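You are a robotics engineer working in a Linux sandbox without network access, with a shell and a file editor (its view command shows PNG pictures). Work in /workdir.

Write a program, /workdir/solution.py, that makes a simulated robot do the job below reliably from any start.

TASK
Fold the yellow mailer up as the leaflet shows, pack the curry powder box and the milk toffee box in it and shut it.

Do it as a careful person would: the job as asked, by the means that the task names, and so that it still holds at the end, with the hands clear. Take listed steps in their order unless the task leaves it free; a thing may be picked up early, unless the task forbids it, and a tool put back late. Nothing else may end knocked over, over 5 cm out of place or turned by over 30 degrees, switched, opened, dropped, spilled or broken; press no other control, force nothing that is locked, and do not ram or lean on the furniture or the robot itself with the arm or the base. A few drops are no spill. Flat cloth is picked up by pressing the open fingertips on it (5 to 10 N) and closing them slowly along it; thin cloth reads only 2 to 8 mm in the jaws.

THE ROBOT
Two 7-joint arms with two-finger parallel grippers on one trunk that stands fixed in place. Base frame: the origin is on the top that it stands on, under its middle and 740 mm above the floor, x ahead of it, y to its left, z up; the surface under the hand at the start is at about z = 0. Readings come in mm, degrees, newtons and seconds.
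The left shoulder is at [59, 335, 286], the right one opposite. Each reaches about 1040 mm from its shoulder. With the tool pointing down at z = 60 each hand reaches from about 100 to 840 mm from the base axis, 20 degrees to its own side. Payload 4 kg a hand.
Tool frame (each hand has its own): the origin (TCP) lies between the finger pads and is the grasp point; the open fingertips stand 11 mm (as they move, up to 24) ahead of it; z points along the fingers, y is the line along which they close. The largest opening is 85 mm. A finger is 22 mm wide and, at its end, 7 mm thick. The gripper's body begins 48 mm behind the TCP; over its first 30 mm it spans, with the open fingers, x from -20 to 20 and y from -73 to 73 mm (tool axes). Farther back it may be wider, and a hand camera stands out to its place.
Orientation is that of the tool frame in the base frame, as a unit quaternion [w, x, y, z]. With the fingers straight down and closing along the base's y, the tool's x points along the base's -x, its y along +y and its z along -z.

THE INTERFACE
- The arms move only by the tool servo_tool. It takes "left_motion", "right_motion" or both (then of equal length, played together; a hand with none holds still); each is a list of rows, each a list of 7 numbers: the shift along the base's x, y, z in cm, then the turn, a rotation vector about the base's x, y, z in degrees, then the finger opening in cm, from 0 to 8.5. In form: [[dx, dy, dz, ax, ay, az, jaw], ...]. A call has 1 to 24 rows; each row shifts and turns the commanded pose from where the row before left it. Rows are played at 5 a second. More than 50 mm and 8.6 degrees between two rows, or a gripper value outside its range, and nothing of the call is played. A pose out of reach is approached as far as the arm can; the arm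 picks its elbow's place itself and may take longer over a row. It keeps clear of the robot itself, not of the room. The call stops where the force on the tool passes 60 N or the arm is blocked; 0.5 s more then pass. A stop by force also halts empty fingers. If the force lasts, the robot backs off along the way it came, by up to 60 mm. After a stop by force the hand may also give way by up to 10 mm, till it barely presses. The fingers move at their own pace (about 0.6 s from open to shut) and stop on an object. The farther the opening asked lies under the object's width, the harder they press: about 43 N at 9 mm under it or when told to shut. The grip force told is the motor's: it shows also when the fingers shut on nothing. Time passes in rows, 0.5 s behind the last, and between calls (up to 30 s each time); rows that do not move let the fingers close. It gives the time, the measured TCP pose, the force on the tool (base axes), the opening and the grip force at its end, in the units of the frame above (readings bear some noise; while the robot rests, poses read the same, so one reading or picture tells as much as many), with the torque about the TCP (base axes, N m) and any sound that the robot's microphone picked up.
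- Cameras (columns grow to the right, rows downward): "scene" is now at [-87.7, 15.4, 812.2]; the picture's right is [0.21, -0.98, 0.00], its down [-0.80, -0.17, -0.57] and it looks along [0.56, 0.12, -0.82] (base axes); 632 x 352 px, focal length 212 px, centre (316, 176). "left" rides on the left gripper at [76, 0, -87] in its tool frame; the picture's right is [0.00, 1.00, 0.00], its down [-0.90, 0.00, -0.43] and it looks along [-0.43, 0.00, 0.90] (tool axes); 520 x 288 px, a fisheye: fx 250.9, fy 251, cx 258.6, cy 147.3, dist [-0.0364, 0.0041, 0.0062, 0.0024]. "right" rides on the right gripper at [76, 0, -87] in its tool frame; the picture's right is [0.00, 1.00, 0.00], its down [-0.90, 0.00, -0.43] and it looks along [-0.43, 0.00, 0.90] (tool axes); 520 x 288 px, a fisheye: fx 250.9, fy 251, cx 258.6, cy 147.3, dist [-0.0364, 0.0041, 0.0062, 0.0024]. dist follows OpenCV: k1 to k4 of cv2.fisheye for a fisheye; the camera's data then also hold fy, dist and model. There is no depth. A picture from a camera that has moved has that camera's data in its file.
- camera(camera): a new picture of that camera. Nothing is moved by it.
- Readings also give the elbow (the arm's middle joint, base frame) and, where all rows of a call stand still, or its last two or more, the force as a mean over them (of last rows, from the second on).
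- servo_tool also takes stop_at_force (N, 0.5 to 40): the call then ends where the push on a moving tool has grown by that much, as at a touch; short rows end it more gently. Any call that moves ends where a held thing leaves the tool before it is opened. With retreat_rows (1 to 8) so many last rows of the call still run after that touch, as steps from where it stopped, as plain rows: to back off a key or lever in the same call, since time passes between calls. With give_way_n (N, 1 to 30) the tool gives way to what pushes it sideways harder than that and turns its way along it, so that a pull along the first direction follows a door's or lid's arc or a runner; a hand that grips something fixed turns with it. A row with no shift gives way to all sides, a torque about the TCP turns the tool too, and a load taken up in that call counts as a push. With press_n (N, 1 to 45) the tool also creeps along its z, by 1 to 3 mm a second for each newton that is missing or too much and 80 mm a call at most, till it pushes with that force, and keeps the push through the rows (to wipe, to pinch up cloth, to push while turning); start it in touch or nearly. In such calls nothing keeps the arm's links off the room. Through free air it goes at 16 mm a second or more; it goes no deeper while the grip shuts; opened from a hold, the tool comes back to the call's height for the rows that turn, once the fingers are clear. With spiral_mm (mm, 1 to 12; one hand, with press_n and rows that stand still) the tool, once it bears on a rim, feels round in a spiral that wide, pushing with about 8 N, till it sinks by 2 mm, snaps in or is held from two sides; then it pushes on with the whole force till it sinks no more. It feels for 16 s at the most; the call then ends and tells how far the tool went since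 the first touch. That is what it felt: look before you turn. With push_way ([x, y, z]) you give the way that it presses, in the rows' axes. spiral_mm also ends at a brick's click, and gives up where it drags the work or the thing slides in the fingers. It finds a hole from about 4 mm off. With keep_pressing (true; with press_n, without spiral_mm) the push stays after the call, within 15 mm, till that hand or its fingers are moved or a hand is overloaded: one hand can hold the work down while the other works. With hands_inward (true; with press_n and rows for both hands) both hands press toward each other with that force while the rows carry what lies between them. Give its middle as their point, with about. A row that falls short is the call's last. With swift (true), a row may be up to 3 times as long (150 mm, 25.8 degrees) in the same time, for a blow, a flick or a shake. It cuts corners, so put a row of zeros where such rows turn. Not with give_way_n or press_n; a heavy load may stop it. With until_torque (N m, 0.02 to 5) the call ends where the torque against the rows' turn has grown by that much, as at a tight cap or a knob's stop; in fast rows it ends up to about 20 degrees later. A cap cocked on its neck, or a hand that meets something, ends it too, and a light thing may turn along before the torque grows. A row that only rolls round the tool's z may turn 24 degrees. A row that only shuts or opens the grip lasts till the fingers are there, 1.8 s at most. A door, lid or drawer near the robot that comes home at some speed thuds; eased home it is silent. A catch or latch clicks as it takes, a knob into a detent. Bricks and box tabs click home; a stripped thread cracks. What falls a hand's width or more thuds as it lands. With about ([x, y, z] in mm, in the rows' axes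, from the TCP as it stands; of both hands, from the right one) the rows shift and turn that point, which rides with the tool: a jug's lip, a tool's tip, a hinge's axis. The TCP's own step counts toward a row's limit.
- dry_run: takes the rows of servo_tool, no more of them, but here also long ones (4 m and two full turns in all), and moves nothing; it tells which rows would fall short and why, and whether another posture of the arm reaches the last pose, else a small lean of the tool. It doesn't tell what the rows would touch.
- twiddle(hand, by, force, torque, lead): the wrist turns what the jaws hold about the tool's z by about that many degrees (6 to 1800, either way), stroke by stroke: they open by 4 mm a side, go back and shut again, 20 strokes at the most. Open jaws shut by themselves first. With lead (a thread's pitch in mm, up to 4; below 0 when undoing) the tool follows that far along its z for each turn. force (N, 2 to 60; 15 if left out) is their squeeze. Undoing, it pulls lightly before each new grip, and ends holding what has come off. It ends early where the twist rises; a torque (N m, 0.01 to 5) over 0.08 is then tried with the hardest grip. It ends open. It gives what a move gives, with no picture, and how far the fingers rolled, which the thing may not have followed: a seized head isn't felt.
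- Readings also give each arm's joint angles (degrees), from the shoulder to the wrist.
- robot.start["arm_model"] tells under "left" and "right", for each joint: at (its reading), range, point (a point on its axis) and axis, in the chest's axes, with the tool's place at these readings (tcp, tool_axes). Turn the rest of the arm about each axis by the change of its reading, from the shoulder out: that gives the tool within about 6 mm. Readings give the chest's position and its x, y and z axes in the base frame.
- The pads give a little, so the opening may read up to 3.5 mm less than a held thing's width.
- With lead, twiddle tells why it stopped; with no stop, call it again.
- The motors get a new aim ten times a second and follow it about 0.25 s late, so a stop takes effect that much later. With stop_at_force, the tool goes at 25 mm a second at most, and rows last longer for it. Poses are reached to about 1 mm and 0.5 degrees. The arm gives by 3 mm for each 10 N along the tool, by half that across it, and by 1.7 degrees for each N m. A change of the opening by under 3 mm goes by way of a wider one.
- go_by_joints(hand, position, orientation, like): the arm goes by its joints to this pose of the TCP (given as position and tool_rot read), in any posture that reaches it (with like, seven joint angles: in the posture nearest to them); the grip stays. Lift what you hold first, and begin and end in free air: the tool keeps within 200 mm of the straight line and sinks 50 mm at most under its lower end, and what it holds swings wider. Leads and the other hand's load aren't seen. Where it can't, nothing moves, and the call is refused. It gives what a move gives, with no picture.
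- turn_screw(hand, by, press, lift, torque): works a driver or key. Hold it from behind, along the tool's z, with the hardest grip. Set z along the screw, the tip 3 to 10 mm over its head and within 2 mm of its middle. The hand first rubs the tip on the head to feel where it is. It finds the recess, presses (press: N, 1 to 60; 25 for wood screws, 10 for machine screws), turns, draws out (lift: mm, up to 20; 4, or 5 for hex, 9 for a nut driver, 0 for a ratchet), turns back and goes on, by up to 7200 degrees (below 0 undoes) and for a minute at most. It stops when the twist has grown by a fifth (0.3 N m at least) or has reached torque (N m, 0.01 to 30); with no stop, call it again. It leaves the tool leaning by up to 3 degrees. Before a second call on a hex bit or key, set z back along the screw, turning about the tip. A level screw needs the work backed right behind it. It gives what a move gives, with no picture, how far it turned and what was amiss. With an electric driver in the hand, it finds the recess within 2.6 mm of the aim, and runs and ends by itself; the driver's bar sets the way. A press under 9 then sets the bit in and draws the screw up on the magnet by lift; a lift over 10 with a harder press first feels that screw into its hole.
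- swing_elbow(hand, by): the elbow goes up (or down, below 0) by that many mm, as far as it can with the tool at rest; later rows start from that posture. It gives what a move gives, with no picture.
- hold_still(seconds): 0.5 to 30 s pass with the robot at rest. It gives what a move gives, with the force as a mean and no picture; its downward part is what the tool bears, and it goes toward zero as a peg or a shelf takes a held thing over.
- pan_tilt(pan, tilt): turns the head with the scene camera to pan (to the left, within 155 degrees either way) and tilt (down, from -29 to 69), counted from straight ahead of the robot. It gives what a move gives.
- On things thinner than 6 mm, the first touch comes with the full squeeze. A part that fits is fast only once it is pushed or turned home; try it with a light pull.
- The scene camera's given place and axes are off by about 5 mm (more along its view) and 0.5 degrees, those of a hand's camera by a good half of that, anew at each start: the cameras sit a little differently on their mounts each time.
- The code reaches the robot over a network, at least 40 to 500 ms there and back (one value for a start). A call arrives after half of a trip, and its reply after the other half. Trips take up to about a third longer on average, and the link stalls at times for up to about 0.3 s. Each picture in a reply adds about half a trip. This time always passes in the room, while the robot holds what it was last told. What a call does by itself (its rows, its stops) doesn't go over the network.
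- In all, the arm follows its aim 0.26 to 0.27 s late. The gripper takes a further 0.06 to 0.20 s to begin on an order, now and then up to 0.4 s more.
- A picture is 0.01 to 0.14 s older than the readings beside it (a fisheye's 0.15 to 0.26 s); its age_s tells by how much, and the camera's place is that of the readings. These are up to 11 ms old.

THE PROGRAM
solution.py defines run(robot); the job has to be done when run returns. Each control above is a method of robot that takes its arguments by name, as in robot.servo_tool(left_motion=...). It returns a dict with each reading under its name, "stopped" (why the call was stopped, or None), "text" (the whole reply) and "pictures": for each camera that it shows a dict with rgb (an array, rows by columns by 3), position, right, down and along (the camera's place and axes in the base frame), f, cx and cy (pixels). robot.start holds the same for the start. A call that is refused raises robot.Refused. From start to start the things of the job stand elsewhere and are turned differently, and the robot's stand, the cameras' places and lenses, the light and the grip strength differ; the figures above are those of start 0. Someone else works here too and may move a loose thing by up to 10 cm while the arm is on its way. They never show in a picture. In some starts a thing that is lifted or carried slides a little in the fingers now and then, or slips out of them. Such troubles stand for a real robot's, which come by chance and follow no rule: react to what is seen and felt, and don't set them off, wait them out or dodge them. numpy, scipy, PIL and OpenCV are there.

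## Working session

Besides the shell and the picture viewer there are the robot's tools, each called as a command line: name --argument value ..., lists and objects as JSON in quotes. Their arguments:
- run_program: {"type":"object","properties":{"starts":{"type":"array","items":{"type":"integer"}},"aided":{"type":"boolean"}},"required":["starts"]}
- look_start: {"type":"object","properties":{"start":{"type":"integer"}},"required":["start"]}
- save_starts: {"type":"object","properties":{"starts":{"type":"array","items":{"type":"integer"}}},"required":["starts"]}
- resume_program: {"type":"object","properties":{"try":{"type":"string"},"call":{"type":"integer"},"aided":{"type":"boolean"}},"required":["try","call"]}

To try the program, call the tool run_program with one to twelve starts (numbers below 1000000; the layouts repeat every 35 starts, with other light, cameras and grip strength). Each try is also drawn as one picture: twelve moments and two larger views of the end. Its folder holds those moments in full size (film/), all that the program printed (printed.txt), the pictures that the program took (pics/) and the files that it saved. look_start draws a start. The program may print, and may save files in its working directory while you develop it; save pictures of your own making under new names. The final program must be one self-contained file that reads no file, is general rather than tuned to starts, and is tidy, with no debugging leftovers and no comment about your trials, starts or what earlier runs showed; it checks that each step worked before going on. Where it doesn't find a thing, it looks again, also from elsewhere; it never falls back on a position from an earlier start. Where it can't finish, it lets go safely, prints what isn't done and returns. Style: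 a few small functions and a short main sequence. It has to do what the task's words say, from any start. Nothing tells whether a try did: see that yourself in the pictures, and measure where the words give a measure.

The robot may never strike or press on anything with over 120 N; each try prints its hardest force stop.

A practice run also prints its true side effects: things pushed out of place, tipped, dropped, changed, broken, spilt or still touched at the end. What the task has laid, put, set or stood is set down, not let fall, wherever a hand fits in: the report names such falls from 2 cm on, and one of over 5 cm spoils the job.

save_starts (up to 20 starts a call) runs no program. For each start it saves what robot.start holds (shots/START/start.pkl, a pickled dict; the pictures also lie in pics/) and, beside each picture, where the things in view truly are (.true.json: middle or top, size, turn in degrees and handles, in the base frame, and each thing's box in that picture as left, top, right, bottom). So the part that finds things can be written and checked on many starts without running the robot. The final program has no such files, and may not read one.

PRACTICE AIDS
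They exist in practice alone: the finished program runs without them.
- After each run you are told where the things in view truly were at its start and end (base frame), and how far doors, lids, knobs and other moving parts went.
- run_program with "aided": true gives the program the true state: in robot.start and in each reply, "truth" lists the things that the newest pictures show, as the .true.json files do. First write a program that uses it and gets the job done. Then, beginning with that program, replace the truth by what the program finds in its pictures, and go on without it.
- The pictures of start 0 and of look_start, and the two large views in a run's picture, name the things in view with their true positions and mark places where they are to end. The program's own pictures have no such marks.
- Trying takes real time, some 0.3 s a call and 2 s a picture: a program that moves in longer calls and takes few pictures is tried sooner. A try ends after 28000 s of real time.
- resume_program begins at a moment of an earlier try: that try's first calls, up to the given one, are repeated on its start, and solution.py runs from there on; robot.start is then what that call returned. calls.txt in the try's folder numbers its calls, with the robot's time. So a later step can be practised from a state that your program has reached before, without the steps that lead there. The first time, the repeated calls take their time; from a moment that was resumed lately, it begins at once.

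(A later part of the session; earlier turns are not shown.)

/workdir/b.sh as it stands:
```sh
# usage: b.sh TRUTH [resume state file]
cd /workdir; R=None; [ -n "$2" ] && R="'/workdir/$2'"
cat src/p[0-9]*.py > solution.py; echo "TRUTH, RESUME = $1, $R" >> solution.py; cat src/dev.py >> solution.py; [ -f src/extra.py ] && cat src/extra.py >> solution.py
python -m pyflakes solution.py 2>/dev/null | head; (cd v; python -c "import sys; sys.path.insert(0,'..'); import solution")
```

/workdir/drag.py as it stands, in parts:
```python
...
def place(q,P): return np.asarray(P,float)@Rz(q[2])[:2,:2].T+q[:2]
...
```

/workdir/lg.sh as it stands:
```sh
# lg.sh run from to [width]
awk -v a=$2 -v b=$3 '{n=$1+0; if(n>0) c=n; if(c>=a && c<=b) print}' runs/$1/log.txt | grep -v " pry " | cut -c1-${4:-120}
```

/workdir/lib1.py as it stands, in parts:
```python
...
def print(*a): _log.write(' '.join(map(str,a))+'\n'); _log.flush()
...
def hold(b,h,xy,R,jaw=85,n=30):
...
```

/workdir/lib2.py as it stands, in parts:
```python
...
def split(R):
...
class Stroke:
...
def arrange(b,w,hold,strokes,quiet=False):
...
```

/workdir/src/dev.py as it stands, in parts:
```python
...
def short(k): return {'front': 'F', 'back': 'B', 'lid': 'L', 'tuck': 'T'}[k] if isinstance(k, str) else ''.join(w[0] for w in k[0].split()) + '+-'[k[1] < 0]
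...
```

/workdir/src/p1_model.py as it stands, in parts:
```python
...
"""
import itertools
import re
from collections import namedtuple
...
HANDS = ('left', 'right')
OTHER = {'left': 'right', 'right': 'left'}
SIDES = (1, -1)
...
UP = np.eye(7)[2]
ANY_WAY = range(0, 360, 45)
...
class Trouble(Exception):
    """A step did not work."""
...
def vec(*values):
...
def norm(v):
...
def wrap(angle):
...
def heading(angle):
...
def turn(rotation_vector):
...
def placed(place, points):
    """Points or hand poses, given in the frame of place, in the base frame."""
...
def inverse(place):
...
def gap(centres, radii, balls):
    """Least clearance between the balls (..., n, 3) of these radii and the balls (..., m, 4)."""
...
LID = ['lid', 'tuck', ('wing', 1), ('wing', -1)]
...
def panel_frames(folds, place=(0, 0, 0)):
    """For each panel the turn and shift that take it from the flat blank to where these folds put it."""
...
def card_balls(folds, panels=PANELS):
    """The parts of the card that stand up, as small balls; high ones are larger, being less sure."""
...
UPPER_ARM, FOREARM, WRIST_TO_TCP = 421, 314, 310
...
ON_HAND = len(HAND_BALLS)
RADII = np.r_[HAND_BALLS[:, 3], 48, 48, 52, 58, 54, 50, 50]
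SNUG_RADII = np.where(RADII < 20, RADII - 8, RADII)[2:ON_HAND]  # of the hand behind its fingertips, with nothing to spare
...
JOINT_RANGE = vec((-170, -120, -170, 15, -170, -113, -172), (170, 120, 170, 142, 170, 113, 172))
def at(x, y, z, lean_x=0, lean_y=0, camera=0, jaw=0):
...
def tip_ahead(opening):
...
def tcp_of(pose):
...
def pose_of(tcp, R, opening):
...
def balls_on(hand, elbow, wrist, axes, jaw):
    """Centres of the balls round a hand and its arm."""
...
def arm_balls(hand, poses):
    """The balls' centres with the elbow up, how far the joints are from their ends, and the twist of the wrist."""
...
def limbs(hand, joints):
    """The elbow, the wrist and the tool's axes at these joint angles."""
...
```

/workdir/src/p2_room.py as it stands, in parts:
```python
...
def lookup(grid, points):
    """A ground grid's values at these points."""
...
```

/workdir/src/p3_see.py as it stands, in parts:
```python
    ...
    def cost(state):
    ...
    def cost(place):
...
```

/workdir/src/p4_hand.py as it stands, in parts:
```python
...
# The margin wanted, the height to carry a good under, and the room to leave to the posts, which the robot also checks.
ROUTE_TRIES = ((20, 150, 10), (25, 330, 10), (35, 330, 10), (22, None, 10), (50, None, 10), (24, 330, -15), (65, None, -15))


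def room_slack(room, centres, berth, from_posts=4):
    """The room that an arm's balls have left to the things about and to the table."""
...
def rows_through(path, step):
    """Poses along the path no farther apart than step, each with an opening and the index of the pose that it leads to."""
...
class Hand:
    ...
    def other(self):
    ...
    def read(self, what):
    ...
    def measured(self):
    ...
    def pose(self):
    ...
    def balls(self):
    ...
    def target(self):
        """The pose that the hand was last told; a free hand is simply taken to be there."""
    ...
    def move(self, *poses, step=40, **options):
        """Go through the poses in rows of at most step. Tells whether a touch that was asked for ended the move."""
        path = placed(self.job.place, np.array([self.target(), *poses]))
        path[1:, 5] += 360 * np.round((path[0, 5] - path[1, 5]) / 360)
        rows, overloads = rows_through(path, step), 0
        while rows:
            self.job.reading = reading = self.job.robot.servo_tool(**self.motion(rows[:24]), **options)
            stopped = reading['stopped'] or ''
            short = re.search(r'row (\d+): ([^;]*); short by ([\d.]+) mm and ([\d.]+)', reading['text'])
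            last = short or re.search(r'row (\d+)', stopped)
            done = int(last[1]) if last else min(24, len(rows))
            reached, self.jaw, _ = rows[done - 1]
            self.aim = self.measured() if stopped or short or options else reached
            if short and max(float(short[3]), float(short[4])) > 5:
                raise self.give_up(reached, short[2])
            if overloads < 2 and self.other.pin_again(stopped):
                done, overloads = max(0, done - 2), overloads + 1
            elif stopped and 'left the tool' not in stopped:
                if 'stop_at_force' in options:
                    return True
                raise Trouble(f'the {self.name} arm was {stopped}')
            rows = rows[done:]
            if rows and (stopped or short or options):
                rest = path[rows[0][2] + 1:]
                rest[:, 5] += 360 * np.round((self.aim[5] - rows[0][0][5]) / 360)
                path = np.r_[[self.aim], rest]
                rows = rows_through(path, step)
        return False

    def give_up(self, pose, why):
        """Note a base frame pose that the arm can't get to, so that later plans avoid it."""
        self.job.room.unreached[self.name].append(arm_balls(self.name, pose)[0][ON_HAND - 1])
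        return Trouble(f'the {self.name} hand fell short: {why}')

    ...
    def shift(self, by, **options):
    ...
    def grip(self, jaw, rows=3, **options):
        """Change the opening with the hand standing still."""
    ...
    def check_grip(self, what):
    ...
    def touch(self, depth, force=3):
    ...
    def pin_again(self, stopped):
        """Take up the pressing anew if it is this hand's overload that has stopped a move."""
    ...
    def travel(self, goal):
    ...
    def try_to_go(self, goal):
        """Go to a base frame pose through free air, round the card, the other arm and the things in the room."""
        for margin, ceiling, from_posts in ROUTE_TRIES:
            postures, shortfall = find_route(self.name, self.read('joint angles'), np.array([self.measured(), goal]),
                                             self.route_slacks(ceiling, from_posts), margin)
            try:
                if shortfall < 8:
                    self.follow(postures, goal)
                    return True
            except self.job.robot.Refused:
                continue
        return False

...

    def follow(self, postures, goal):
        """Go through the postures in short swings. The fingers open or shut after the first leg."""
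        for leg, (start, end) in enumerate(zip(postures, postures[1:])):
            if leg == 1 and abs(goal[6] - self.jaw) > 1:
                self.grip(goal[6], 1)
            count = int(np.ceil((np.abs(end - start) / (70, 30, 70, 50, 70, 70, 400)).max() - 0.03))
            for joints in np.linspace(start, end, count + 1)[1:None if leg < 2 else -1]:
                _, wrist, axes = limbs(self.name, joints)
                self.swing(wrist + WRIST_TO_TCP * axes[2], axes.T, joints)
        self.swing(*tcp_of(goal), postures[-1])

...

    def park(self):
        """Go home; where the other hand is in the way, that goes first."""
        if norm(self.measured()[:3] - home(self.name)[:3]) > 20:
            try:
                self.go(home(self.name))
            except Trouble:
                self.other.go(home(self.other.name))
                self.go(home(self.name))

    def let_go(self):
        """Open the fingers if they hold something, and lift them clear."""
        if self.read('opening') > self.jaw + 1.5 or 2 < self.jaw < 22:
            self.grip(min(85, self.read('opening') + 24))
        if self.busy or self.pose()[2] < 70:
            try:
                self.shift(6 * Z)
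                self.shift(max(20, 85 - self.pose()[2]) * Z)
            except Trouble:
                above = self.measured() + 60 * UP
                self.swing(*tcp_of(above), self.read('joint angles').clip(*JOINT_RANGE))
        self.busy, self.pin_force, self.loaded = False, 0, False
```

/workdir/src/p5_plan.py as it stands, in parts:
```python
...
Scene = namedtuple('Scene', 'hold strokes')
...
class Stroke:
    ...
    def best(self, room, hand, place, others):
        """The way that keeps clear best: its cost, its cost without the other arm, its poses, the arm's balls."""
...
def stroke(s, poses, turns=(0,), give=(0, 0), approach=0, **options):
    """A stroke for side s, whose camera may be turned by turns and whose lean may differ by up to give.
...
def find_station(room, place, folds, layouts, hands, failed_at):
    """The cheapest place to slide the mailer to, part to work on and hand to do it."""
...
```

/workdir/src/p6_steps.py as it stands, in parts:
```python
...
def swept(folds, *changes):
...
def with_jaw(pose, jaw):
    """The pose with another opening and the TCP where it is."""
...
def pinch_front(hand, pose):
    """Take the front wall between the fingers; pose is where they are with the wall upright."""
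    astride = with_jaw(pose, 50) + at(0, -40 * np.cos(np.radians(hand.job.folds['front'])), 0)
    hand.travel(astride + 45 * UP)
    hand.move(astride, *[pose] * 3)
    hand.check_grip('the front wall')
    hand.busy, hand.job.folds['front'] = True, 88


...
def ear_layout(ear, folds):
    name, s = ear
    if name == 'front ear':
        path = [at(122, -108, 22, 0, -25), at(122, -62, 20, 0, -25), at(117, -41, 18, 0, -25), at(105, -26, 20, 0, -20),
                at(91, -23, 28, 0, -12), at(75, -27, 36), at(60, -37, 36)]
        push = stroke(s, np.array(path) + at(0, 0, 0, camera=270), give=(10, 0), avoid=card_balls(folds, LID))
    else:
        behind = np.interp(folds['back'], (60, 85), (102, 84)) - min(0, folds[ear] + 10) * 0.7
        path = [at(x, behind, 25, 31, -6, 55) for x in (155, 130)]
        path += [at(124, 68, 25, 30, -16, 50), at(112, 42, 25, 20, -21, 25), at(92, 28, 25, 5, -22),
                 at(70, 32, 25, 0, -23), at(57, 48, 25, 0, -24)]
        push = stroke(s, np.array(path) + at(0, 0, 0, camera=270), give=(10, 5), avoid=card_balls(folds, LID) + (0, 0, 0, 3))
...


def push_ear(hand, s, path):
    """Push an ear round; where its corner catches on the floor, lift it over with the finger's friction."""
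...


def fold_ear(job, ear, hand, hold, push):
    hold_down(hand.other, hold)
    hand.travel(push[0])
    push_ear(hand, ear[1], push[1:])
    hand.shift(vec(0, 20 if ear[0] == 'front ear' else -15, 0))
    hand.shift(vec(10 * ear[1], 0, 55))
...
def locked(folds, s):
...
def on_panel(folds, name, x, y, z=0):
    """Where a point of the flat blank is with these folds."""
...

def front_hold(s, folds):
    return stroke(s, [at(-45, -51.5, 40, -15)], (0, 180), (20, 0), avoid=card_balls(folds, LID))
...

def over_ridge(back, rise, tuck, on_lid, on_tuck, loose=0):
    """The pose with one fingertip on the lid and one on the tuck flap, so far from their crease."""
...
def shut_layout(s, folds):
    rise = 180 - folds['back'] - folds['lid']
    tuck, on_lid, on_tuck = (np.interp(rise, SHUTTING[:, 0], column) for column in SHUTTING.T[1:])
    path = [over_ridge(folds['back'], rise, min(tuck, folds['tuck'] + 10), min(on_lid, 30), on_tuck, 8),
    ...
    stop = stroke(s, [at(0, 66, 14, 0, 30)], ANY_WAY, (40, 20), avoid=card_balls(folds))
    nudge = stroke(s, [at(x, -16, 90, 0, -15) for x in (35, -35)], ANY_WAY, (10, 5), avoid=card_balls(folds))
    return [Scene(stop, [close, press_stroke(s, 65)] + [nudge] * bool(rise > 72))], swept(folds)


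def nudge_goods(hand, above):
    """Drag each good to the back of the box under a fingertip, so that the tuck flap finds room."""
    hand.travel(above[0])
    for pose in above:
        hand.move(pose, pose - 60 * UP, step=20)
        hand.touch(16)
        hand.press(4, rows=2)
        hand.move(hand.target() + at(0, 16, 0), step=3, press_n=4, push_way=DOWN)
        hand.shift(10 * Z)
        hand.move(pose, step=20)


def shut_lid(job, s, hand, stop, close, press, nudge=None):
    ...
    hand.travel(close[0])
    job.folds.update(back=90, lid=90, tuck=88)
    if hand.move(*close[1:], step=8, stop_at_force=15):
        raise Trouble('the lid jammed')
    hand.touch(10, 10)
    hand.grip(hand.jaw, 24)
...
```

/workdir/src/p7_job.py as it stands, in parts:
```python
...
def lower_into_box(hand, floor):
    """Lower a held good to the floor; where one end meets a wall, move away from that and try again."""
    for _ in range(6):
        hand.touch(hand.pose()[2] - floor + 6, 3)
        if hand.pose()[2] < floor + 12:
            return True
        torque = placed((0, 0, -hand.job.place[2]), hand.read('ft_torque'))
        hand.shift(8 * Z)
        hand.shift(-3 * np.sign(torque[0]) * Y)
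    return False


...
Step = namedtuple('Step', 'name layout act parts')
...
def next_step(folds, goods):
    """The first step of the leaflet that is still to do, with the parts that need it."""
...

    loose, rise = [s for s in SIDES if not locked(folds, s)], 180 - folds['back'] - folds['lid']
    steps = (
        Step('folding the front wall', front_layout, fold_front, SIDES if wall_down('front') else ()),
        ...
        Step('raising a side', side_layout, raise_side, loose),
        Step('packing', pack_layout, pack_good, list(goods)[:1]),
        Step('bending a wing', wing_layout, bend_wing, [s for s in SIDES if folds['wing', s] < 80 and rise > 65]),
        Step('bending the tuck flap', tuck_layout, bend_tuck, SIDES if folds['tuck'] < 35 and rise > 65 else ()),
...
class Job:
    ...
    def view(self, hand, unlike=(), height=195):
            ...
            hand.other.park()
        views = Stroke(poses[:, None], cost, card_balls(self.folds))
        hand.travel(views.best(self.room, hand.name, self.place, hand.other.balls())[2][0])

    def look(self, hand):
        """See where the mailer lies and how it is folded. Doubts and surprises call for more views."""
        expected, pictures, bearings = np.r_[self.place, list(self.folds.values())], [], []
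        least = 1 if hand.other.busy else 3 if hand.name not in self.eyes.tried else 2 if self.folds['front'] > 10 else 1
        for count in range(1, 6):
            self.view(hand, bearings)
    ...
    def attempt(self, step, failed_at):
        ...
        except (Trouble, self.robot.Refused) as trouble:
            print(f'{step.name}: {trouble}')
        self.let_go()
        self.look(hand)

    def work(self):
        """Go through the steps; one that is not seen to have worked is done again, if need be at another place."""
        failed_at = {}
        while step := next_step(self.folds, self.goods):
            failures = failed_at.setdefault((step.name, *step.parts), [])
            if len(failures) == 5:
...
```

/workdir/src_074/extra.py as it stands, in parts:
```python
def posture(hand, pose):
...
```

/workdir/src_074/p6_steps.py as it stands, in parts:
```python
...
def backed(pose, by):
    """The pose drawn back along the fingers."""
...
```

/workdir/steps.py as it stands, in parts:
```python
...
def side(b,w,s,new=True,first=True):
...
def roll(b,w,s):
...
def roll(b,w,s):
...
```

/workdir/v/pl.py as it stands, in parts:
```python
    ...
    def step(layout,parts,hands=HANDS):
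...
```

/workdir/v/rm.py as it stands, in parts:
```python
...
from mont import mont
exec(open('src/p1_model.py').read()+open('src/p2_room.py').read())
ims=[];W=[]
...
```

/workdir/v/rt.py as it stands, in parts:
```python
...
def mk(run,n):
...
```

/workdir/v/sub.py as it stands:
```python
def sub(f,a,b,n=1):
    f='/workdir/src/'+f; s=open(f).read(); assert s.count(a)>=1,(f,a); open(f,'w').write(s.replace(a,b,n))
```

```bash
cd /workdir/v; cat > e1.py <<'E'
from sub import sub
# ---- hand
sub('p4_hand.py', '''        rows, overloads = rows_through(path, step), 0
''', '''        rows, overloads, shortfalls = rows_through(path, step), 0, 0
''')
sub('p4_hand.py', '''            if short and max(float(short[3]), float(short[4])) > 5:
''', '''            shortfalls += bool(short)
            if short and (shortfalls > 6 or max(float(short[3]), float(short[4])) > 5):
''')
sub('p4_hand.py', '''    def give_up(self, pose, why):''', '''    def push(self, poses, force, what, step=10):
        """Go on from the first of the poses through the others; if that takes more than force, come back the same way."""
        if self.move(*poses[1:], step=step, stop_at_force=force):
            nearest = norm(poses[:, :3] - self.pose()[:3]).argmin()
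            self.move(*poses[max(0, nearest - 1)::-1], step=step)
            raise Trouble(f'{what} jammed')

    def give_up(self, pose, why):''')
a=open('/workdir/src/p4_hand.py').read()
i=a.index('    def follow(self'); j=a.index('    def park(self)')
a=a[:i]+'''    def follow(self, postures, jaw):
        """Go through the postures in short swings. The fingers open or shut after the first leg."""
        for leg, (start, end) in enumerate(zip(postures, postures[1:])):
            if leg == 1 and abs(jaw - self.jaw) > 1:
                self.grip(jaw, 1)
            count = int(np.ceil((np.abs(end - start) / LONGEST_SWING).max() - 0.03))
            knots = np.linspace(start, end, max(count, leg == 2) + 1)
            for a, b in zip(knots, knots[1:]):
                self.swing(np.linspace(a, b, 10))

    def swing(self, postures):
        """Go straight through the postures. Near a post the robot might pick a way round of its own, so rows are used."""
        elbows, wrists, axes = limbs(self.name, postures)
        poses = np.array([pose_of(wrist + WRIST_TO_TCP * R[2], R.T, self.jaw) for wrist, R in zip(wrists, axes)])
        centres = balls_on(self.name, elbows, wrists, axes, poses[:, 6:])
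        if (lookup(self.job.room.from_posts, centres) - RADII)[:, :ON_HAND].min() < NEAR_POST:
            poses[:, 5] = np.unwrap(poses[:, 5], period=360)
            self.move(*placed(inverse(self.job.place), poses[1:]))
        else:
            self.by_joints(poses[-1], postures[-1])

    def by_joints(self, pose, joints):
        tcp, R = tcp_of(pose)
        for _ in range(3):
            self.job.reading = self.job.robot.go_by_joints(
                hand=self.name, position=tcp.tolist(), orientation=np.roll(Rotation.from_matrix(R).as_quat(), 1).tolist(),
                like=joints.tolist())
            self.aim, stopped = self.measured(), self.job.reading['stopped']
            if not stopped:
                return
            if 'left the tool' not in stopped and not self.other.pin_again(stopped):
                break
        raise Trouble(f'the {self.name} arm was {stopped}')

'''+a[j:]
open('/workdir/src/p4_hand.py','w').write(a)
sub('p4_hand.py', 'self.follow(postures, goal)', 'self.follow(postures, goal[6])')
sub('p4_hand.py', '''                above = self.measured() + 60 * UP
                self.swing(*tcp_of(above), self.read('joint angles').clip(*JOINT_RANGE))
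''', '''                self.by_joints(self.measured() + 60 * UP, self.read('joint angles').clip(*JOINT_RANGE))
''')
sub('p4_hand.py', '''(65, None, -15))
''', '''(65, None, -15))
LONGEST_SWING = vec(70, 30, 70, 50, 70, 70, 400)  # of each joint in one call
NEAR_POST = 35
''')
E
python e1.py; cd ..; echo "FAILS=5" > src/extra.py; ./b.sh False; cd v; cat > np_.py <<'E'
from rt import *
for run in sys.argv[1:]:
    fs=sorted(glob.glob(f'../runs/{run}/state*'),key=lambda f:int(f.split('state')[1][:-4])); out=[]
    log=open(f'../runs/{run}/log.txt').read()
    for m in re.finditer(r'(\d+) AT (\w+) (\w+) \[.*?\] (.*?) ?(left|right) ',log):
        j=mk(run,int(m[1])); step=next_step(j.folds,j.goods)
        try: part=eval(m[4]) if m[4] else step.parts[0]
        except Exception: continue
        scenes=step.layout(part,j.folds)[0]; c,ways=arrange(j.room,scenes,m[5],j.place)
        hands=[h for sc in scenes for h in ([OTHER[m[5]]] if sc.hold else [])+[m[5]]*len(sc.strokes)]
        sl=[]
        for h,w in zip(hands,ways):
            p=placed(j.place,w[:1]); ce=arm_balls(h,p)[0]; sl.append((lookup(j.room.from_posts,ce)-RADII)[:,:ON_HAND].min())
            e,wr,ax=limbs(h,posture(h,p)); t,R=tcp_of(p[0]); assert norm(wr[0]+310*ax[0,2]-t)<.1 and abs(ax[0].T-R).max()<1e-3
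        out.append(m[2]+':'+','.join('%d'%s for s in sl))
    b.print(run,*out)
E
python np_.py 084_start13 084_start18 084_start24 086_start19 086_start25 086_start11
```

```text
084_start13 fold:27,195,257 lift:8,187,209 fold:41,393 fold:175,148 fold:37,163 fold:11,297 fold:65,303 rais:77,347,335 lock:44,356,177,65 rais:120,191,196 lock:151,205,196 lock:38,328,177 pack:89 pack:137 bend:45,139 bend:17,227 bend:17,125 shut:150,119,86,80
084_start18 fold:27,215,243 lift:122,138,153 fold:19,377 fold:33,298 fold:182,119 fold:23,147 fold:27,93 rais:20,187,190 lock:40,198,163,67 rais:143,191,192 rais:91,170,170 lock:137,145,178 lock:27,195,157 pack:116 pack:133 bend:39,151 bend:147,17 bend:146,94 shut:159,129,119,65
084_start24 fold:33,157,237 lift:18,133,154 fold:33,393 fold:203,120 fold:37,215 fold:11,298 fold:182,160 fold:58,284 rais:40,355,343 lock:62,343,198,65 rais:107,138,155 lock:157,135,188 pack:188 pack:190 bend:147,23 bend:45,121 bend:17,57 shut:150,117,111,50
086_start19 fold:21,119,174 lift:37,183,196 fold:57,445 fold:75,334 fold:84,329 fold:78,261 fold:145,200 fold:37,133 rais:55,227,224 lock:95,193,148,108 rais:87,333,330 lock:77,281,147 pack:162 pack:180 pack:43
086_start25 fold:153,463,499 lift:253,175,198 fold:114,165 fold:204,489 fold:208,404 fold:236,35 fold:165,274 rais:159,333,325 lock:133,227,157,155 rais:69,388,397 lock:69,407,225 pack:127 pack:196 bend:63,317 bend:56,246 bend:93,151 shut:93,193,387,427
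086_start11 fold:134,421,469 lift:261,210,231 fold:114,199 fold:208,497 fold:224,416 fold:215,277 fold:263,27 rais:100,381,372 lock:100,223,148,111 rais:97,418,433 lock:97,434,251 pack:205 pack:226 bend:91,377 bend:128,341 bend:126,233 shut:103,173,397,427
```

```bash
cd /workdir/v; cat > e2.py <<'E'
from sub import sub
sub('p4_hand.py', '''        if (lookup(self.job.room.from_posts, centres) - RADII)[:, :ON_HAND].min() < NEAR_POST:
            poses[:, 5] = np.unwrap(poses[:, 5], period=360)
            self.move(*placed(inverse(self.job.place), poses[1:]))
        else:
            self.by_joints(poses[-1], postures[-1])
''', '''        if (lookup(self.job.room.from_posts, centres) - RADII)[:, :ON_HAND].min() > NEAR_POST:
            self.by_joints(poses[-1], postures[-1])
            return
        poses[:, 5] = np.unwrap(poses[:, 5], period=360)
        self.move(*placed(inverse(self.job.place), poses[1:]))
        if np.abs(self.read('joint angles') - postures[-1]).max() > 8:  # the elbow has strayed
            with contextlib.suppress(self.job.robot.Refused):
                self.by_joints(poses[-1], postures[-1])
''')
sub('p1_model.py', 'import itertools\n', 'import contextlib\nimport itertools\n')
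# ---- ears
sub('p6_steps.py', '''        path = [at(122, -108, 22, 0, -25), at(122, -62, 20, 0, -25), at(117, -41, 18, 0, -25), at(105, -26, 20, 0, -20),
                at(91, -23, 28, 0, -12), at(75, -27, 36), at(60, -37, 36)]
''', '''        # The finger starts low and rises, or the wall would lean in and set the ear's corner on the floor.
        path = [at(122, -108, 15, 0, -25), at(122, -62, 12, 0, -25), at(117, -41, 19, 0, -25), at(105, -26, 27, 0, -20),
                at(91, -23, 33, 0, -12), at(75, -27, 37), at(60, -37, 37)]
''')
a=open('/workdir/src/p6_steps.py').read()
i=a.index('def push_ear'); j=a.index('def fold_ear'); a=a[:i]+a[j:]
i=a.index('def front_hold'); j=a.index('def over_ridge')
a=a[:i]+'''def lid_rise(folds):
    """The angle from the shut lid up to this one."""
    return 180 - folds['back'] - folds['lid']


def front_hold(s, folds):
    pinch = at(-45, -51.5, 40, -15)
    poses = [with_jaw(pinch, 32) + 45 * UP, with_jaw(pinch, 32), pinch]
    return stroke(s, poses, (0, 180), (20, 0), avoid=card_balls(folds, LID))


def hold_box(job, hand, hold):
    """Have the other hand hold the box by its front wall, and see that the lid is still where the plan has it."""
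    rise = lid_rise(job.folds)
    pinch_front(hand.other, hold[-1])
    if job.look(hand) > 40 or abs(lid_rise(job.folds) - rise) > 7:
        raise Trouble('the mailer has moved')


def wing_layout(s, folds):
    path = [at(*on_panel({**folds, ('wing', 1): angle}, ('wing', 1), 110, 140, -12), *20 * heading(90 - angle),
               np.clip(90 - angle, -75, 30)) for angle in (-20, 10, 35, 60, 85, 110, 135, 155, 174)]
    give = (10, 5)
    if folds['tuck'] > 20:  # the hand has to lean out from under the tuck flap
        path, give = [pose - at(0, 0, 0, 0, 25 * (pose[4] < 0)) for pose in path], (10, 15)
    push = stroke(s, path, (-30, 0, 30), give, avoid=card_balls(folds, LID[:2]))
    return [Scene(front_hold(s, folds), [push])], swept(folds)


def bend_wing(job, s, hand, hold, push):
    hold_box(job, hand, hold)
    hand.travel(push[0])
    hand.push(push, 14, 'the wing')
    hand.grip(0, 15)
    hand.move(*push[-2:2:-1], step=10)
    hand.shift(vec(15 * s, 0, 80))
    job.folds['wing', s] = 92


def tuck_scene(s, folds, states):
    """A pinch on the tuck flap that takes the lid and the flap through these pairs of angles."""
    def pinch(lid, tuck, grip):
        state = {**folds, 'lid': lid, 'tuck': tuck}
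        R = panel_frames(state)['tuck'][0] @ turn(90 * X) @ grip
        return pose_of(on_panel(state, 'tuck', 0, 237) - tip_ahead(0) * R[:, 2], R, 0)

    grips = [(aside, camera) for aside in (-30, -15, 0, 15, 30) for camera in (0, 180)]
    ways = np.array([[pinch(*state, turn(aside * Y) @ turn(camera * Z)) for state in states] for aside, camera in grips])
    ways[..., 5] = np.unwrap(ways[..., 5], period=360)
    bend = Stroke(ways, [aside ** 2 / 10 for aside, _ in grips])
    return [Scene(front_hold(s, folds), [bend])], swept(folds, {'lid': min(lid for lid, _ in states)})


def swing_tuck(job, hand, hold, bend):
    hold_box(job, hand, hold)
    hand.travel(with_jaw(backed(bend[0], 45), 40))
    hand.move(with_jaw(bend[0], 40), *[bend[0]] * 4)
    hand.check_grip('the tuck flap')
    hand.move(*bend[1:], step=10)
    hand.grip(30)
    hand.move(backed(hand.target(), 50))
    job.folds['lid'] = min(job.folds['lid'], 84 - job.folds['back'])


def lean_layout(s, folds):
    lids = [*np.linspace(folds['lid'], 57 - folds['back'], 4), 80 - folds['back']]
    return tuck_scene(s, folds, [(lid, folds['tuck']) for lid in lids])


def lean_lid(job, s, hand, hold, bend):
    """Bend back a lid that hangs over the box, where it is in the hands' way and its wings catch on the sides."""
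    swing_tuck(job, hand, hold, bend)


def tuck_layout(s, folds):
    rest, swung = folds['lid'], 60 - folds['back']
    return tuck_scene(s, folds, [*np.linspace((rest, folds['tuck']), (swung, 95), 7), (swung + 15, 75), (rest - 5, 55)])


def bend_tuck(job, s, hand, hold, bend):
    swing_tuck(job, hand, hold, bend)
    job.folds['tuck'] = 45


'''+a[j:]
open('/workdir/src/p6_steps.py','w').write(a)
sub('p6_steps.py', "    push_ear(hand, ear[1], push[1:])\n", "    hand.push(push, 22, 'the ear')\n")
sub('p6_steps.py', '''    astride = with_jaw(pose, 50) + at(0, -40 * np.cos(np.radians(hand.job.folds['front'])), 0)
''', '''    off = 40 * max(0, np.cos(np.radians(hand.job.folds['front'])))
    astride = with_jaw(pose, min(50, 32 + 2 * off)) - at(0, off, 0)
''')
# ---- shutting
sub('p6_steps.py', '''    rise = 180 - folds['back'] - folds['lid']
    tuck, on_lid''', '''    rise = lid_rise(folds)
    tuck, on_lid''')
sub('p6_steps.py', '''    nudge = stroke(s, [at(x, -16, 90, 0, -15) for x in (35, -35)], ANY_WAY, (10, 5), avoid=card_balls(folds))
''', '''    nudge = [at(x, y, z, 0, -15) for x in (35, -35) for y, z in ((-16, 90), (-16, 30), (0, 22))]
    nudge = stroke(s, nudge, ANY_WAY, (10, 5), avoid=card_balls(folds))
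''')
sub('p6_steps.py', '''def nudge_goods(hand, above):''', '''def nudge_goods(hand, poses):''')
sub('p6_steps.py', '''    hand.travel(above[0])
    for pose in above:
        hand.move(pose, pose - 60 * UP, step=20)
''', '''    hand.travel(poses[0])
    for above, low, _ in poses.reshape(-1, 3, 7):
        hand.move(above, low, step=20)
''')
sub('p6_steps.py', '''        hand.shift(10 * Z)
        hand.move(pose, step=20)
''', '''        hand.shift(10 * Z)
        hand.move(above, step=20)
''')
sub('p6_steps.py', '''    job.folds.update(back=90, lid=90, tuck=88)
    if hand.move(*close[1:], step=8, stop_at_force=15):
        raise Trouble('the lid jammed')
''', '''    hand.push(close, 15, 'the lid', step=8)
    job.folds.update(back=90, lid=90, tuck=88)
''')
# ---- job
sub('p7_job.py', '''    """Lower a held good to the floor; where one end meets a wall, move away from that and try again."""
    for _ in range(6):
        hand.touch(hand.pose()[2] - floor + 6, 3)
        if hand.pose()[2] < floor + 12:
            return True
        torque = placed((0, 0, -hand.job.place[2]), hand.read('ft_torque'))
        hand.shift(8 * Z)
        hand.shift(-3 * np.sign(torque[0]) * Y)
    return False
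''', '''    """Lower a held good to the floor; where one end meets a wall, try again to either side."""
    for aside in (-3.5, 7, -10.5, 14, -17.5, 21, -10.5):
        hand.touch(hand.pose()[2] - floor + 6, 3)
        if hand.pose()[2] < floor + 12:
            return True
        hand.shift(8 * Z)
        hand.shift(aside * Y)
    return False
''')
sub('p7_job.py', '''    loose, rise = [s for s in SIDES if not locked(folds, s)], 180 - folds['back'] - folds['lid']
''', '''    loose, rise = [s for s in SIDES if not locked(folds, s)], lid_rise(folds)
    wings = [s for s in SIDES if folds['wing', s] < 86 and rise > 65]
    overhangs = 65 < rise < (91.5 if len(wings) == 2 else 87 if wings else 0)
''')
sub('p7_job.py', '''        Step('packing',''', '''        Step('leaning the lid back', lean_layout, lean_lid, SIDES if overhangs else ()),
        Step('packing',''')
sub('p7_job.py', '''bend_wing, [s for s in SIDES if folds['wing', s] < 80 and rise > 65]),''', '''bend_wing, wings),''')
sub('p7_job.py', '''        views = Stroke(poses[:, None], cost, card_balls(self.folds))
        hand.travel(views.best(self.room, hand.name, self.place, hand.other.balls())[2][0])
''', '''        views = Stroke(poses[:, None], cost, card_balls(self.folds))
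        for _ in range(4):
            pose = views.best(self.room, hand.name, self.place, hand.other.balls())[2][0]
            if hand.try_to_go(placed(self.place, pose)):
                return
            views.cost += 1000 * (np.abs(wrap(poses[:, 5] - pose[5])) < 1) + 1000 * (norm(poses[:, 3:5] - pose[3:5]) < 15)
        raise Trouble(f'the {hand.name} hand found no way to a view')
''')
sub('p7_job.py', '''            print(f'{step.name}: {trouble}')
        self.let_go()
        self.look(hand)
''', '''            print(f'{step.name}: {trouble}')
        for viewer in (hand, hand.other, hand):
            try:
                self.let_go()
                return self.look(viewer)
            except (Trouble, self.robot.Refused) as trouble:
                print(f'after {step.name}: {trouble}')
        raise Trouble('the mailer is lost from view')
''')
E
python e2.py; cd ..; ./b.sh False; cd v; cat > t1.py <<'E'
from rt import *
def test(run,n,change={},stepname=None):
    j=mk(run,n); j.folds.update(change); step=next_step(j.folds,j.goods); t=time.time()
    try: st=find_station(j.room,j.place,j.folds,{p:step.layout(p,j.folds) for p in step.parts},HANDS,[])
    except Trouble as e: b.print(run,n,step.name,e); return
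    c,w=arrange(j.room,step.layout(st.part,j.folds)[0],st.worker,st.place)
    b.print(run,n,step.name,j.place,'->',st.place,'%.0f own %.0f'%(st.cost,c),st.part if not isinstance(st.part,Good) else '',st.worker,*[x[0][3:6] for x in w],'%.0fs'%(time.time()-t),flush=True)
def ats(run,key):
    return [int(m[1]) for m in re.finditer(r'(\d+) AT '+key,open(f'../runs/{run}/log.txt').read())]
if __name__=='__main__':
  for run in ('086_start2','084_start13','086_start19','086_start0'):
    n=ats(run,'pack')[0]; test(run,n,{'lid':12,'back':85})
    j=mk(run,n)
    for s in SIDES:
      for ch in ({'tuck':43,('wing',1):92,('wing',-1):92,('wing',s):82,'lid':-1,'back':84},{'tuck':60,('wing',1):92,('wing',-1):92,('wing',s):82,'lid':-3,'back':88}):
        st=wing_layout(s,{**j.folds,**ch})[0][0]; b.print(s,ch['tuck'],'%.0f %.0f'%(st.hold.cost.min(),st.strokes[0].cost.min()),st.strokes[0].ways[st.strokes[0].cost.argmin()][[0,-1],3:6].ravel()) if run=='086_start2' else 0
E
python t1.py
```

```text
086_start2 1061 leaning the lid back [393. 311. 209.] -> [393. 331. 284.] 183 own 2 -1 left [15.  0.  0.] [  -0.   -7. -180.] 1s
1 43 50 0 [ -7.  19.  30.   2. -45. -75.]
1 60 92 0 [ -7.  19.  30.   2. -45. -75.]
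-1 43 50 0 [  7.  19. 150.  -2. -45. 255.]
-1 60 92 0 [  7.  19. 150.  -2. -45. 255.]
084_start13 850 leaning the lid back [212.  15. 151.] -> [212. -65. 211.] 176 own 0 -1 right [15.  0.  0.] [  -0.   -6. -180.] 1s
086_start19 1188 leaning the lid back [322. 470.  79.] -> [302. 450.  34.] 183 own 23 1 left [-15.   0. 180.] [-0. -6.  0.] 1s
086_start0 1007 leaning the lid back [ 345.  267. -170.] -> [ 265.  307. -125.] 206 own 34 1 right [-25.   0. 180.] [  -0.   -5. -180.] 1s
```

```bash
cd /workdir/v; cat > t2.py <<'E'
from t1 import *
for run in sys.argv[1:]:
    for key in ('bend','shut'):
        for n in ats(run,key)[:3]: test(run,n)
    for n in ats(run,'shut')[:1]: test(run,n,{('wing',1):82}); test(run,n,{('wing',-1):82,'tuck':60,'back':90,'lid':1})
E
(python t2.py 086_start2 084_start13 084_start18 > o1.txt &  python t2.py 086_start25 084_start24 086_start22 > o2.txt; wait); cat o1.txt o2.txt | sed 's/\. */ /g'
```

```text
086_start2 1162 leaning the lid back [398 281 222 ] -> [418 301 222 ] 152 own 22 1 right [-15 0 180 ] [  15 -0 -180 ] 1s
086_start2 1223 leaning the lid back [459 319 281 ] -> [419 319 296 ] 148 own 7 -1 left [15 0 0 ] [  -0 -3 -180 ] 1s
086_start2 1284 bending a wing [443 320 355 ] -> [443 300 370 ] 348 own 214 1 left [-35 0 180 ] [-7 19 30 ] 3s
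086_start2 1406 shutting the lid [536 299 414 ] -> [536 299 414 ] 148 own 148 1 left [-30 30 90 ] [ 0 50 0 ] [0 0 0 ] [  0 -15 270 ] 0s
086_start2 1479 bending a wing [551 280 431 ] -> [531 280 581 ] 975 own 733 -1 left [35 0 0 ] [  7 14 150 ] 5s
086_start2 1555 bending a wing [555 267 439 ] -> [535 267 574 ] 1170 own 936 -1 left [35 0 0 ] [  7 14 150 ] 5s
086_start2 1406 bending a wing [536 299 414 ] -> [496 299 384 ] 310 own 162 1 left [-35 0 180 ] [-7 19 30 ] 3s
086_start2 1406 bending a wing [536 299 414 ] -> [516 299 579 ] 856 own 602 -1 left [35 0 0 ] [  7 14 150 ] 5s
084_start13 949 bending a wing [228 -6 166 ] -> [228 -6 166 ] 58 own 58 -1 right [15 0 0 ] [  2 19 150 ] 0s
084_start13 1005 bending a wing [188 73 331 ] -> [188 73 331 ] 204 own 204 1 right [ -5 0 180 ] [ 3 19 30 ] 1s
084_start13 1060 bending the tuck flap [227 116 361 ] -> [207 116 706 ] 267 own 133 1 right [ -5 0 180 ] [30 6 -2 ] 3s
084_start13 1119 shutting the lid [184 118 330 ] -> [184 118 330 ] 251 own 251 1 left [40 30 90 ] [ 0 52 0 ] [0 0 0 ] [ -5 -15 0 ] 4s
084_start13 1119 bending a wing [184 118 330 ] -> [224 118 0 ] 291 own 143 1 left [-15 0 180 ] [-2 19 60 ] 3s
084_start13 1119 bending a wing [184 118 330 ] -> [244 178 75 ] 800 own 586 -1 right [35 0 0 ] [  2 14 150 ] 4s
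084_start18 955 bending a wing [ 217 -140 -176 ] -> [ 217 -140 -176 ] 51 own 51 -1 right [15 0 0 ] [  7 19 150 ] 0s
084_start18 1014 bending a wing [ 256 -142 -266 ] -> [ 256 -142 -266 ] 247 own 247 1 left [-35 0 180 ] [-2 19 30 ] 1s
084_start18 1054 bending the tuck flap [ 255 -143 -267 ] -> [ 255 -143 -267 ] 257 own 257 1 left [-35 0 180 ] [ 30 4 179 ] 2s
084_start18 1112 shutting the lid [ 192 -124 -147 ] -> [ 192 -124 -147 ] 220 own 220 1 right [-40 30 90 ] [  0 52 180 ] [  0 0 135 ] [  0 -15 270 ] 2s
084_start18 1112 bending a wing [ 192 -124 -147 ] -> [ 232 -4 -357 ] 456 own 194 1 left [-15 0 180 ] [-2 19 60 ] 4s
084_start18 1112 bending a wing [ 192 -124 -147 ] -> [ 232 56 -297 ] 868 own 602 -1 right [35 0 0 ] [  7 14 150 ] 4s
086_start25 946 leaning the lid back [333 292 228 ] -> [313 292 228 ] 127 own 0 1 right [-15 0 180 ] [  -0 1 -180 ] 1s
086_start25 1013 bending a wing [310 292 363 ] -> [270 252 378 ] 341 own 196 1 left [ -5 0 180 ] [ 3 19 30 ] 3s
086_start25 1068 bending the tuck flap [347 334 393 ] -> [347 334 393 ] 203 own 203 1 left [-35 0 180 ] [-0 3 0 ] 2s
086_start25 1130 shutting the lid [546 297 408 ] -> [546 297 408 ] 145 own 145 1 left [-40 30 90 ] [ 0 51 0 ] [0 0 0 ] [  0 -15 270 ] 0s
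086_start25 1130 bending a wing [546 297 408 ] -> [506 357 393 ] 323 own 170 1 left [-35 0 180 ] [-7 19 30 ] 3s
086_start25 1130 bending a wing [546 297 408 ] -> [446 277 573 ] 782 own 519 -1 left [35 0 0 ] [  7 14 150 ] 5s
084_start24 942 bending a wing [ 266 -154 90 ] -> [ 206 -154 180 ] 250 own 49 -1 right [15 0 0 ] [  2 19 150 ] 3s
084_start24 1003 bending a wing [ 224 -156 165 ] -> [ 224 -156 165 ] 212 own 212 -1 right [5 0 0 ] [ -3 19 150 ] 1s
084_start24 1039 bending the tuck flap [ 223 -156 165 ] -> [ 183 -156 150 ] 279 own 139 -1 right [5 0 0 ] [ -30 5 -179 ] 3s
084_start24 1101 shutting the lid [ 184 -120 210 ] -> [ 204 -100 225 ] 282 own 147 1 right [-40 30 90 ] [  0 52 180 ] [  0 0 135 ] [  0 -15 270 ] 5s
084_start24 1101 bending a wing [ 184 -120 210 ] -> [224 120 -0 ] 416 own 140 1 left [-15 0 180 ] [-2 19 60 ] 4s
084_start24 1101 bending a wing [ 184 -120 210 ] -> [244 180 75 ] 1106 own 814 -1 right [35 0 0 ] [  2 14 150 ] 5s
086_start22 1060 bending a wing [ 389 289 -137 ] -> [ 389 289 -137 ] 171 own 171 -1 left [35 0 0 ] [  7 19 150 ] 1s
086_start22 1123 bending a wing [410 251 -17 ] -> [ 310 251 -347 ] 351 own 179 1 left [ -5 0 180 ] [ 3 19 30 ] 3s
086_start22 1184 bending the tuck flap [410 334 28 ] -> [410 354 43 ] 310 own 176 1 left [-35 0 180 ] [-0 4 0 ] 3s
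```

```bash
cd /workdir/v; cat > e3.py <<'E'
from sub import sub
sub('p6_steps.py', '''    pinch = at(-45, -51.5, 40, -15)
    poses = [with_jaw(pinch, 32) + 45 * UP, with_jaw(pinch, 32), pinch]
    return stroke(s, poses, (0, 180), (20, 0), avoid=card_balls(folds, LID))
''', '''    holds = [stroke(s, [with_jaw(pinch, 32) + 45 * UP, with_jaw(pinch, 32), pinch], (0, 180), (20, 0))
             for pinch in (at(-45, -51.5, 40, -15), at(-25, -51.5, 38, -15))]
    return Stroke(np.concatenate([hold.ways for hold in holds]), np.concatenate([hold.cost for hold in holds]),
                  card_balls(folds, LID))
''')
E
python e3.py; cd ..; ./b.sh False; cd v; sed -i 's/\*\[x\[0\]\[3:6\] for x in w\]/w[0][-1][0],*[x[0][3:6] for x in w]/' t1.py; (python t2.py 086_start2 084_start13  > o1.txt &  python t2.py 086_start25 086_start22 > o2.txt; wait); cat o1.txt o2.txt | sed 's/\. */ /g' | grep -v shutting; python - <<'E'
from t1 import *
j=mk('086_start22',1184); h=front_hold(1,j.folds)
for w,c in zip(h.ways,h.cost):
    ce=arm_balls('left',w)[0][:,2:ON_HAND]; b.print(w[-1],round(c),gap(ce,SNUG_RADII,card_balls(j.folds,LID)))
E
```

```text
086_start2 1162 leaning the lid back [398 281 222 ] -> [418 301 222 ] 152 own 22 1 right -45 0 [-15 0 180 ] [  15 -0 -180 ] 1s
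086_start2 1223 leaning the lid back [459 319 281 ] -> [419 319 296 ] 148 own 7 -1 left 45 0 [15 0 0 ] [  -0 -3 -180 ] 1s
086_start2 1284 bending a wing [443 320 355 ] -> [443 300 370 ] 348 own 214 1 left -45 0 [-35 0 180 ] [-7 19 30 ] 3s
086_start2 1479 bending a wing [551 280 431 ] -> [531 280 581 ] 975 own 733 -1 left 45 0 [35 0 0 ] [  7 14 150 ] 5s
086_start2 1555 bending a wing [555 267 439 ] -> [535 267 574 ] 1170 own 936 -1 left 45 0 [35 0 0 ] [  7 14 150 ] 5s
086_start2 1406 bending a wing [536 299 414 ] -> [496 299 384 ] 310 own 162 1 left -45 0 [-35 0 180 ] [-7 19 30 ] 3s
086_start2 1406 bending a wing [536 299 414 ] -> [516 299 579 ] 856 own 602 -1 left 45 0 [35 0 0 ] [  7 14 150 ] 5s
084_start13 949 bending a wing [228 -6 166 ] -> [228 -6 166 ] 58 own 58 -1 right 45 0 [15 0 0 ] [  2 19 150 ] 0s
084_start13 1005 bending a wing [188 73 331 ] -> [188 73 331 ] 204 own 204 1 right -45 0 [ -5 0 180 ] [ 3 19 30 ] 1s
084_start13 1060 bending the tuck flap [227 116 361 ] -> [227 116 361 ] 183 own 183 1 right -25 0 [-25 0 180 ] [15 7 -1 ] 1s
084_start13 1119 bending a wing [184 118 330 ] -> [224 118 0 ] 291 own 143 1 left -45 0 [-15 0 180 ] [-2 19 60 ] 3s
084_start13 1119 bending a wing [184 118 330 ] -> [244 178 75 ] 800 own 586 -1 right 45 0 [35 0 0 ] [  2 14 150 ] 4s
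086_start25 946 leaning the lid back [333 292 228 ] -> [313 292 228 ] 127 own 0 1 right -45 0 [-15 0 180 ] [  -0 1 -180 ] 1s
086_start25 1013 bending a wing [310 292 363 ] -> [270 252 393 ] 288 own 137 1 left -25 0 [-15 0 180 ] [ 3 19 0 ] 2s
086_start25 1068 bending the tuck flap [347 334 393 ] -> [347 334 393 ] 203 own 203 1 left -45 0 [-35 0 180 ] [-0 3 0 ] 2s
086_start25 1130 bending a wing [546 297 408 ] -> [506 357 393 ] 323 own 170 1 left -45 0 [-35 0 180 ] [-7 19 30 ] 3s
086_start25 1130 bending a wing [546 297 408 ] -> [446 277 573 ] 782 own 519 -1 left 45 0 [35 0 0 ] [  7 14 150 ] 4s
086_start22 1060 bending a wing [ 389 289 -137 ] -> [ 389 289 -137 ] 171 own 171 -1 left 25 0 [35 0 0 ] [  7 19 150 ] 1s
086_start22 1123 bending a wing [410 251 -17 ] -> [ 250 251 -332 ] 321 own 125 1 left -25 0 [-15 0 180 ] [ 3 19 0 ] 2s
086_start22 1184 bending the tuck flap [410 334 28 ] -> [410 354 43 ] 310 own 176 1 left -45 0 [-35 0 180 ] [-0 4 0 ] 3s
[-45. -52.  40. -35.   0.   0.   0.] 176 [12.  9. 11.]
[-45. -52.  40. -25.   0.   0.   0.] 433 [11.  2.  4.]
[-45. -52.  40. -15.   0.   0.   0.] 446 [16.  1.  4.]
[-45. -52.  40.  -5.   0.   0.   0.] 45 [23. 12. 14.]
[-45. -52.  40.   5.   0.   0.   0.] 136 [32. 25. 27.]
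[-45. -52.  40. -35.   0. 180.   0.] 176 [12.  9. 11.]
[-45. -52.  40. -25.   0. 180.   0.] 433 [11.  2.  4.]
[-45. -52.  40. -15.   0. 180.   0.] 446 [16.  1.  4.]
[-45. -52.  40.  -5.   0. 180.   0.] 45 [23. 12. 14.]
[-45. -52.  40.   5.   0. 180.   0.] 136 [32. 25. 27.]
[-25. -52.  38. -35.   0.   0.   0.] 1085 [ 3. -1.  2.]
[-25. -52.  38. -25.   0.   0.   0.] 137 [12.  5.  7.]
[-25. -52.  38. -15.   0.   0.   0.] 0 [24. 16. 18.]
[-25. -52.  38.  -5.   0.   0.   0.] 34 [37. 30. 31.]
[-25. -52.  38.   5.   0.   0.   0.] 136 [45. 32. 32.]
[-25. -52.  38. -35.   0. 180.   0.] 1085 [ 3. -1.  2.]
[-25. -52.  38. -25.   0. 180.   0.] 137 [12.  5.  7.]
[-25. -52.  38. -15.   0. 180.   0.] 0 [24. 16. 18.]
[-25. -52.  38.  -5.   0. 180.   0.] 34 [37. 30. 31.]
[-25. -52.  38.   5.   0. 180.   0.] 136 [48. 32. 32.]
```

```bash
cd /workdir; ./lg.sh 086_start22 1184 1215 150; grep -h "AT bend" runs/08[2-6]*/log.txt | grep -E "\[-?35 0" | wc -l; for r in runs/08[2-6]*; do grep -A4 -E "AT bend.*\[-?35 0" $r/log.txt | grep -E "AT|travel|pinch_front" | cut -c1-120 | sed "s/^/${r:5} /"; done
```

```text
1184 LOOK [410 334 28] F=97 B=82 fe+=90 be+=90 w+=93 o+=89 t+=82 i+=97 fe-=90 be-=90 w-=90 o-=89 t-=82 i-=97 | v2 s0.82 2s e(-1.2,0.1,0.1) !F=90
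1184 AT bend flap [410 334 28] 1 left [-35 0 180] [-0 4 0] t=2640 cpu=13
1193 pinch_front R[-44 -51 42] f[-0 0 2] j2.7 | w-=100 L=12 m[-8 0 0 0]
1198 LOOK [403 331 28] F=89 B=84 L=10 fe+=90 be+=90 w+=93 o+=89 t+=82 i+=97 fe-=90 be-=90 w-=90 o-=89 t-=82 i-=97 | v1 s0.77 0s e(-1.1,-1.0,-0.3)
1203 bend_tuck L[1 69 185] f[0 0 1] | T=-25 t-=84 i-=95 L=17
bending the tuck flap: the fingers missed the tuck flap
1204 grip R[-38 -52 41] f[-1 -1 -1] j26.9 | w-=104
1205 let_go R[-38 -52 47] f[-1 -1 1] j26.9 |
1206 let_go R[-38 -53 84] f[-0 -1 0] j26.9 | T=-22 w-=92
16
082_start25 1138 AT bend flap [411 330 390] 1 left [-35 0 180] [-0 -4 0] t=2550 cpu=14
082_start25 1147 travel R[-47 -52 89][-35 -0 -180] j50.5 | w-=87 L=22 B=87 m[-3 9 -6 0]
082_start25 1148 pinch_front R[-45 -52 39] f[0 1 -0] | F=82 t-=86 i-=94 w-=91 B=83 L=16 t+=85 m[6 18 -14 0]
082_start25 1183 AT bend flap [444 389 392] 1 left [-35 0 180] [-0 -9 0] t=2662 cpu=14
082_start25 1191 travel R[-47 -46 88][-35 -0 180] j50.2 | w-=84 L=25 m[-2 11 -7 0]
082_start25 1192 pinch_front R[-45 -51 39] f[0 -0 0] j2.9 | w-=100 L=14 m[-9 0 0 0]
084_start0 1188 AT bend flap [364 309 -436] 1 right [-35 0 180] [15 -3 -180] t=2820 cpu=19
084_start0 1193 travel L[-47 -52 87][-35 -0 -180] j49.9 | w-=90
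084_start0 1194 pinch_front L[-45 -52 40] f[0 1 0] j3.0 | w-=93 L=12 m[-4 -0 0 0]
084_start10 1034 AT bend flap [401 291 -460] 1 right [-35 0 180] [15 3 180] t=2336 cpu=31
084_start10 1039 pinch_front L[-44 -51 40] f[-0 -2 -0] j2.9 | m[1 0 -0 0]
084_start12 976 AT bend wing [372 392 -788] -1 left [35 0 0] [7 19 150] t=2328 cpu=18
084_start12 986 pinch_front R[45 -52 40] f[0 -0 -1] j2.7 |
084_start12 1037 AT bend flap [390 409 -848] -1 left [35 0 0] [-0 -0 -180] t=2479 cpu=17
084_start12 1047 pinch_front R[46 -53 39] f[-0 -0 0] j3.0 | m[-0 -2 0 0]
084_start18 1054 AT bend flap [255 -143 -267] 1 left [-35 0 180] [15 4 179] t=2544 cpu=5
084_start18 1063 pinch_front R[-45 -52 40] f[-0 -0 -0] j2.8 |
084_start22 1052 AT bend flap [396 326 34] 1 left [-35 0 180] [-0 1 0] t=2414 cpu=23
084_start22 1062 pinch_front R[-44 -51 39] f[-0 -0 0] j2.8 | m[-3 1 0 0]
084_start5 1095 AT bend flap [344 307 44] 1 left [-35 0 180] [-0 7 0] t=2513 cpu=18
084_start5 1104 pinch_front R[-46 -51 40] f[0 1 1] j2.9 | m[-2 0 0 0]
084_start8 1198 AT bend flap [432 356 393] 1 left [-35 0 180] [-0 5 0] t=2871 cpu=18
084_start8 1208 pinch_front R[-46 -50 41] f[0 -0 1] j2.5 |
086_start11 1044 AT bend flap [434 324 26] 1 left [-35 0 180] [-0 8 0] t=2380 cpu=17
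086_start11 1054 pinch_front R[-46 -52 40] f[-0 -1 -0] j2.7 |
086_start2 1343 AT bend flap [462 322 385] 1 left [-35 0 180] [-0 2 0] t=2936 cpu=13
086_start2 1353 pinch_front R[-44 -52 41] f[1 -0 0] j3.2 | w-=96 L=7 t+=86 m[-10 0 0 0]
086_start22 1184 AT bend flap [410 334 28] 1 left [-35 0 180] [-0 4 0] t=2640 cpu=13
086_start22 1193 pinch_front R[-44 -51 42] f[-0 0 2] j2.7 | w-=100 L=12 m[-8 0 0 0]
086_start22 1239 AT bend flap [364 373 42] 1 left [-35 0 180] [-0 11 0] t=2764 cpu=14
086_start22 1247 travel R[-47 -51 87][-35 -0 -180] j50.4 | w-=67
086_start22 1248 pinch_front R[-44 -50 41] f[-0 0 2] j2.7 | w-=63 L=12 m[-8 1 -0 0]
086_start25 1068 AT bend flap [347 334 393] 1 left [-35 0 180] [-0 3 0] t=2483 cpu=21
086_start25 1077 pinch_front R[-45 -52 40] f[1 -1 -1] j2.9 | L=3 m[-0 -0 -0 0]
086_start4 1173 AT bend flap [509 296 -513] -1 left [35 0 0] [-0 8 -180] t=2878 cpu=16
086_start4 1183 pinch_front R[45 -51 41] f[-0 -1 0] j2.7 | L=-1 m[2 0 -0 0]
```

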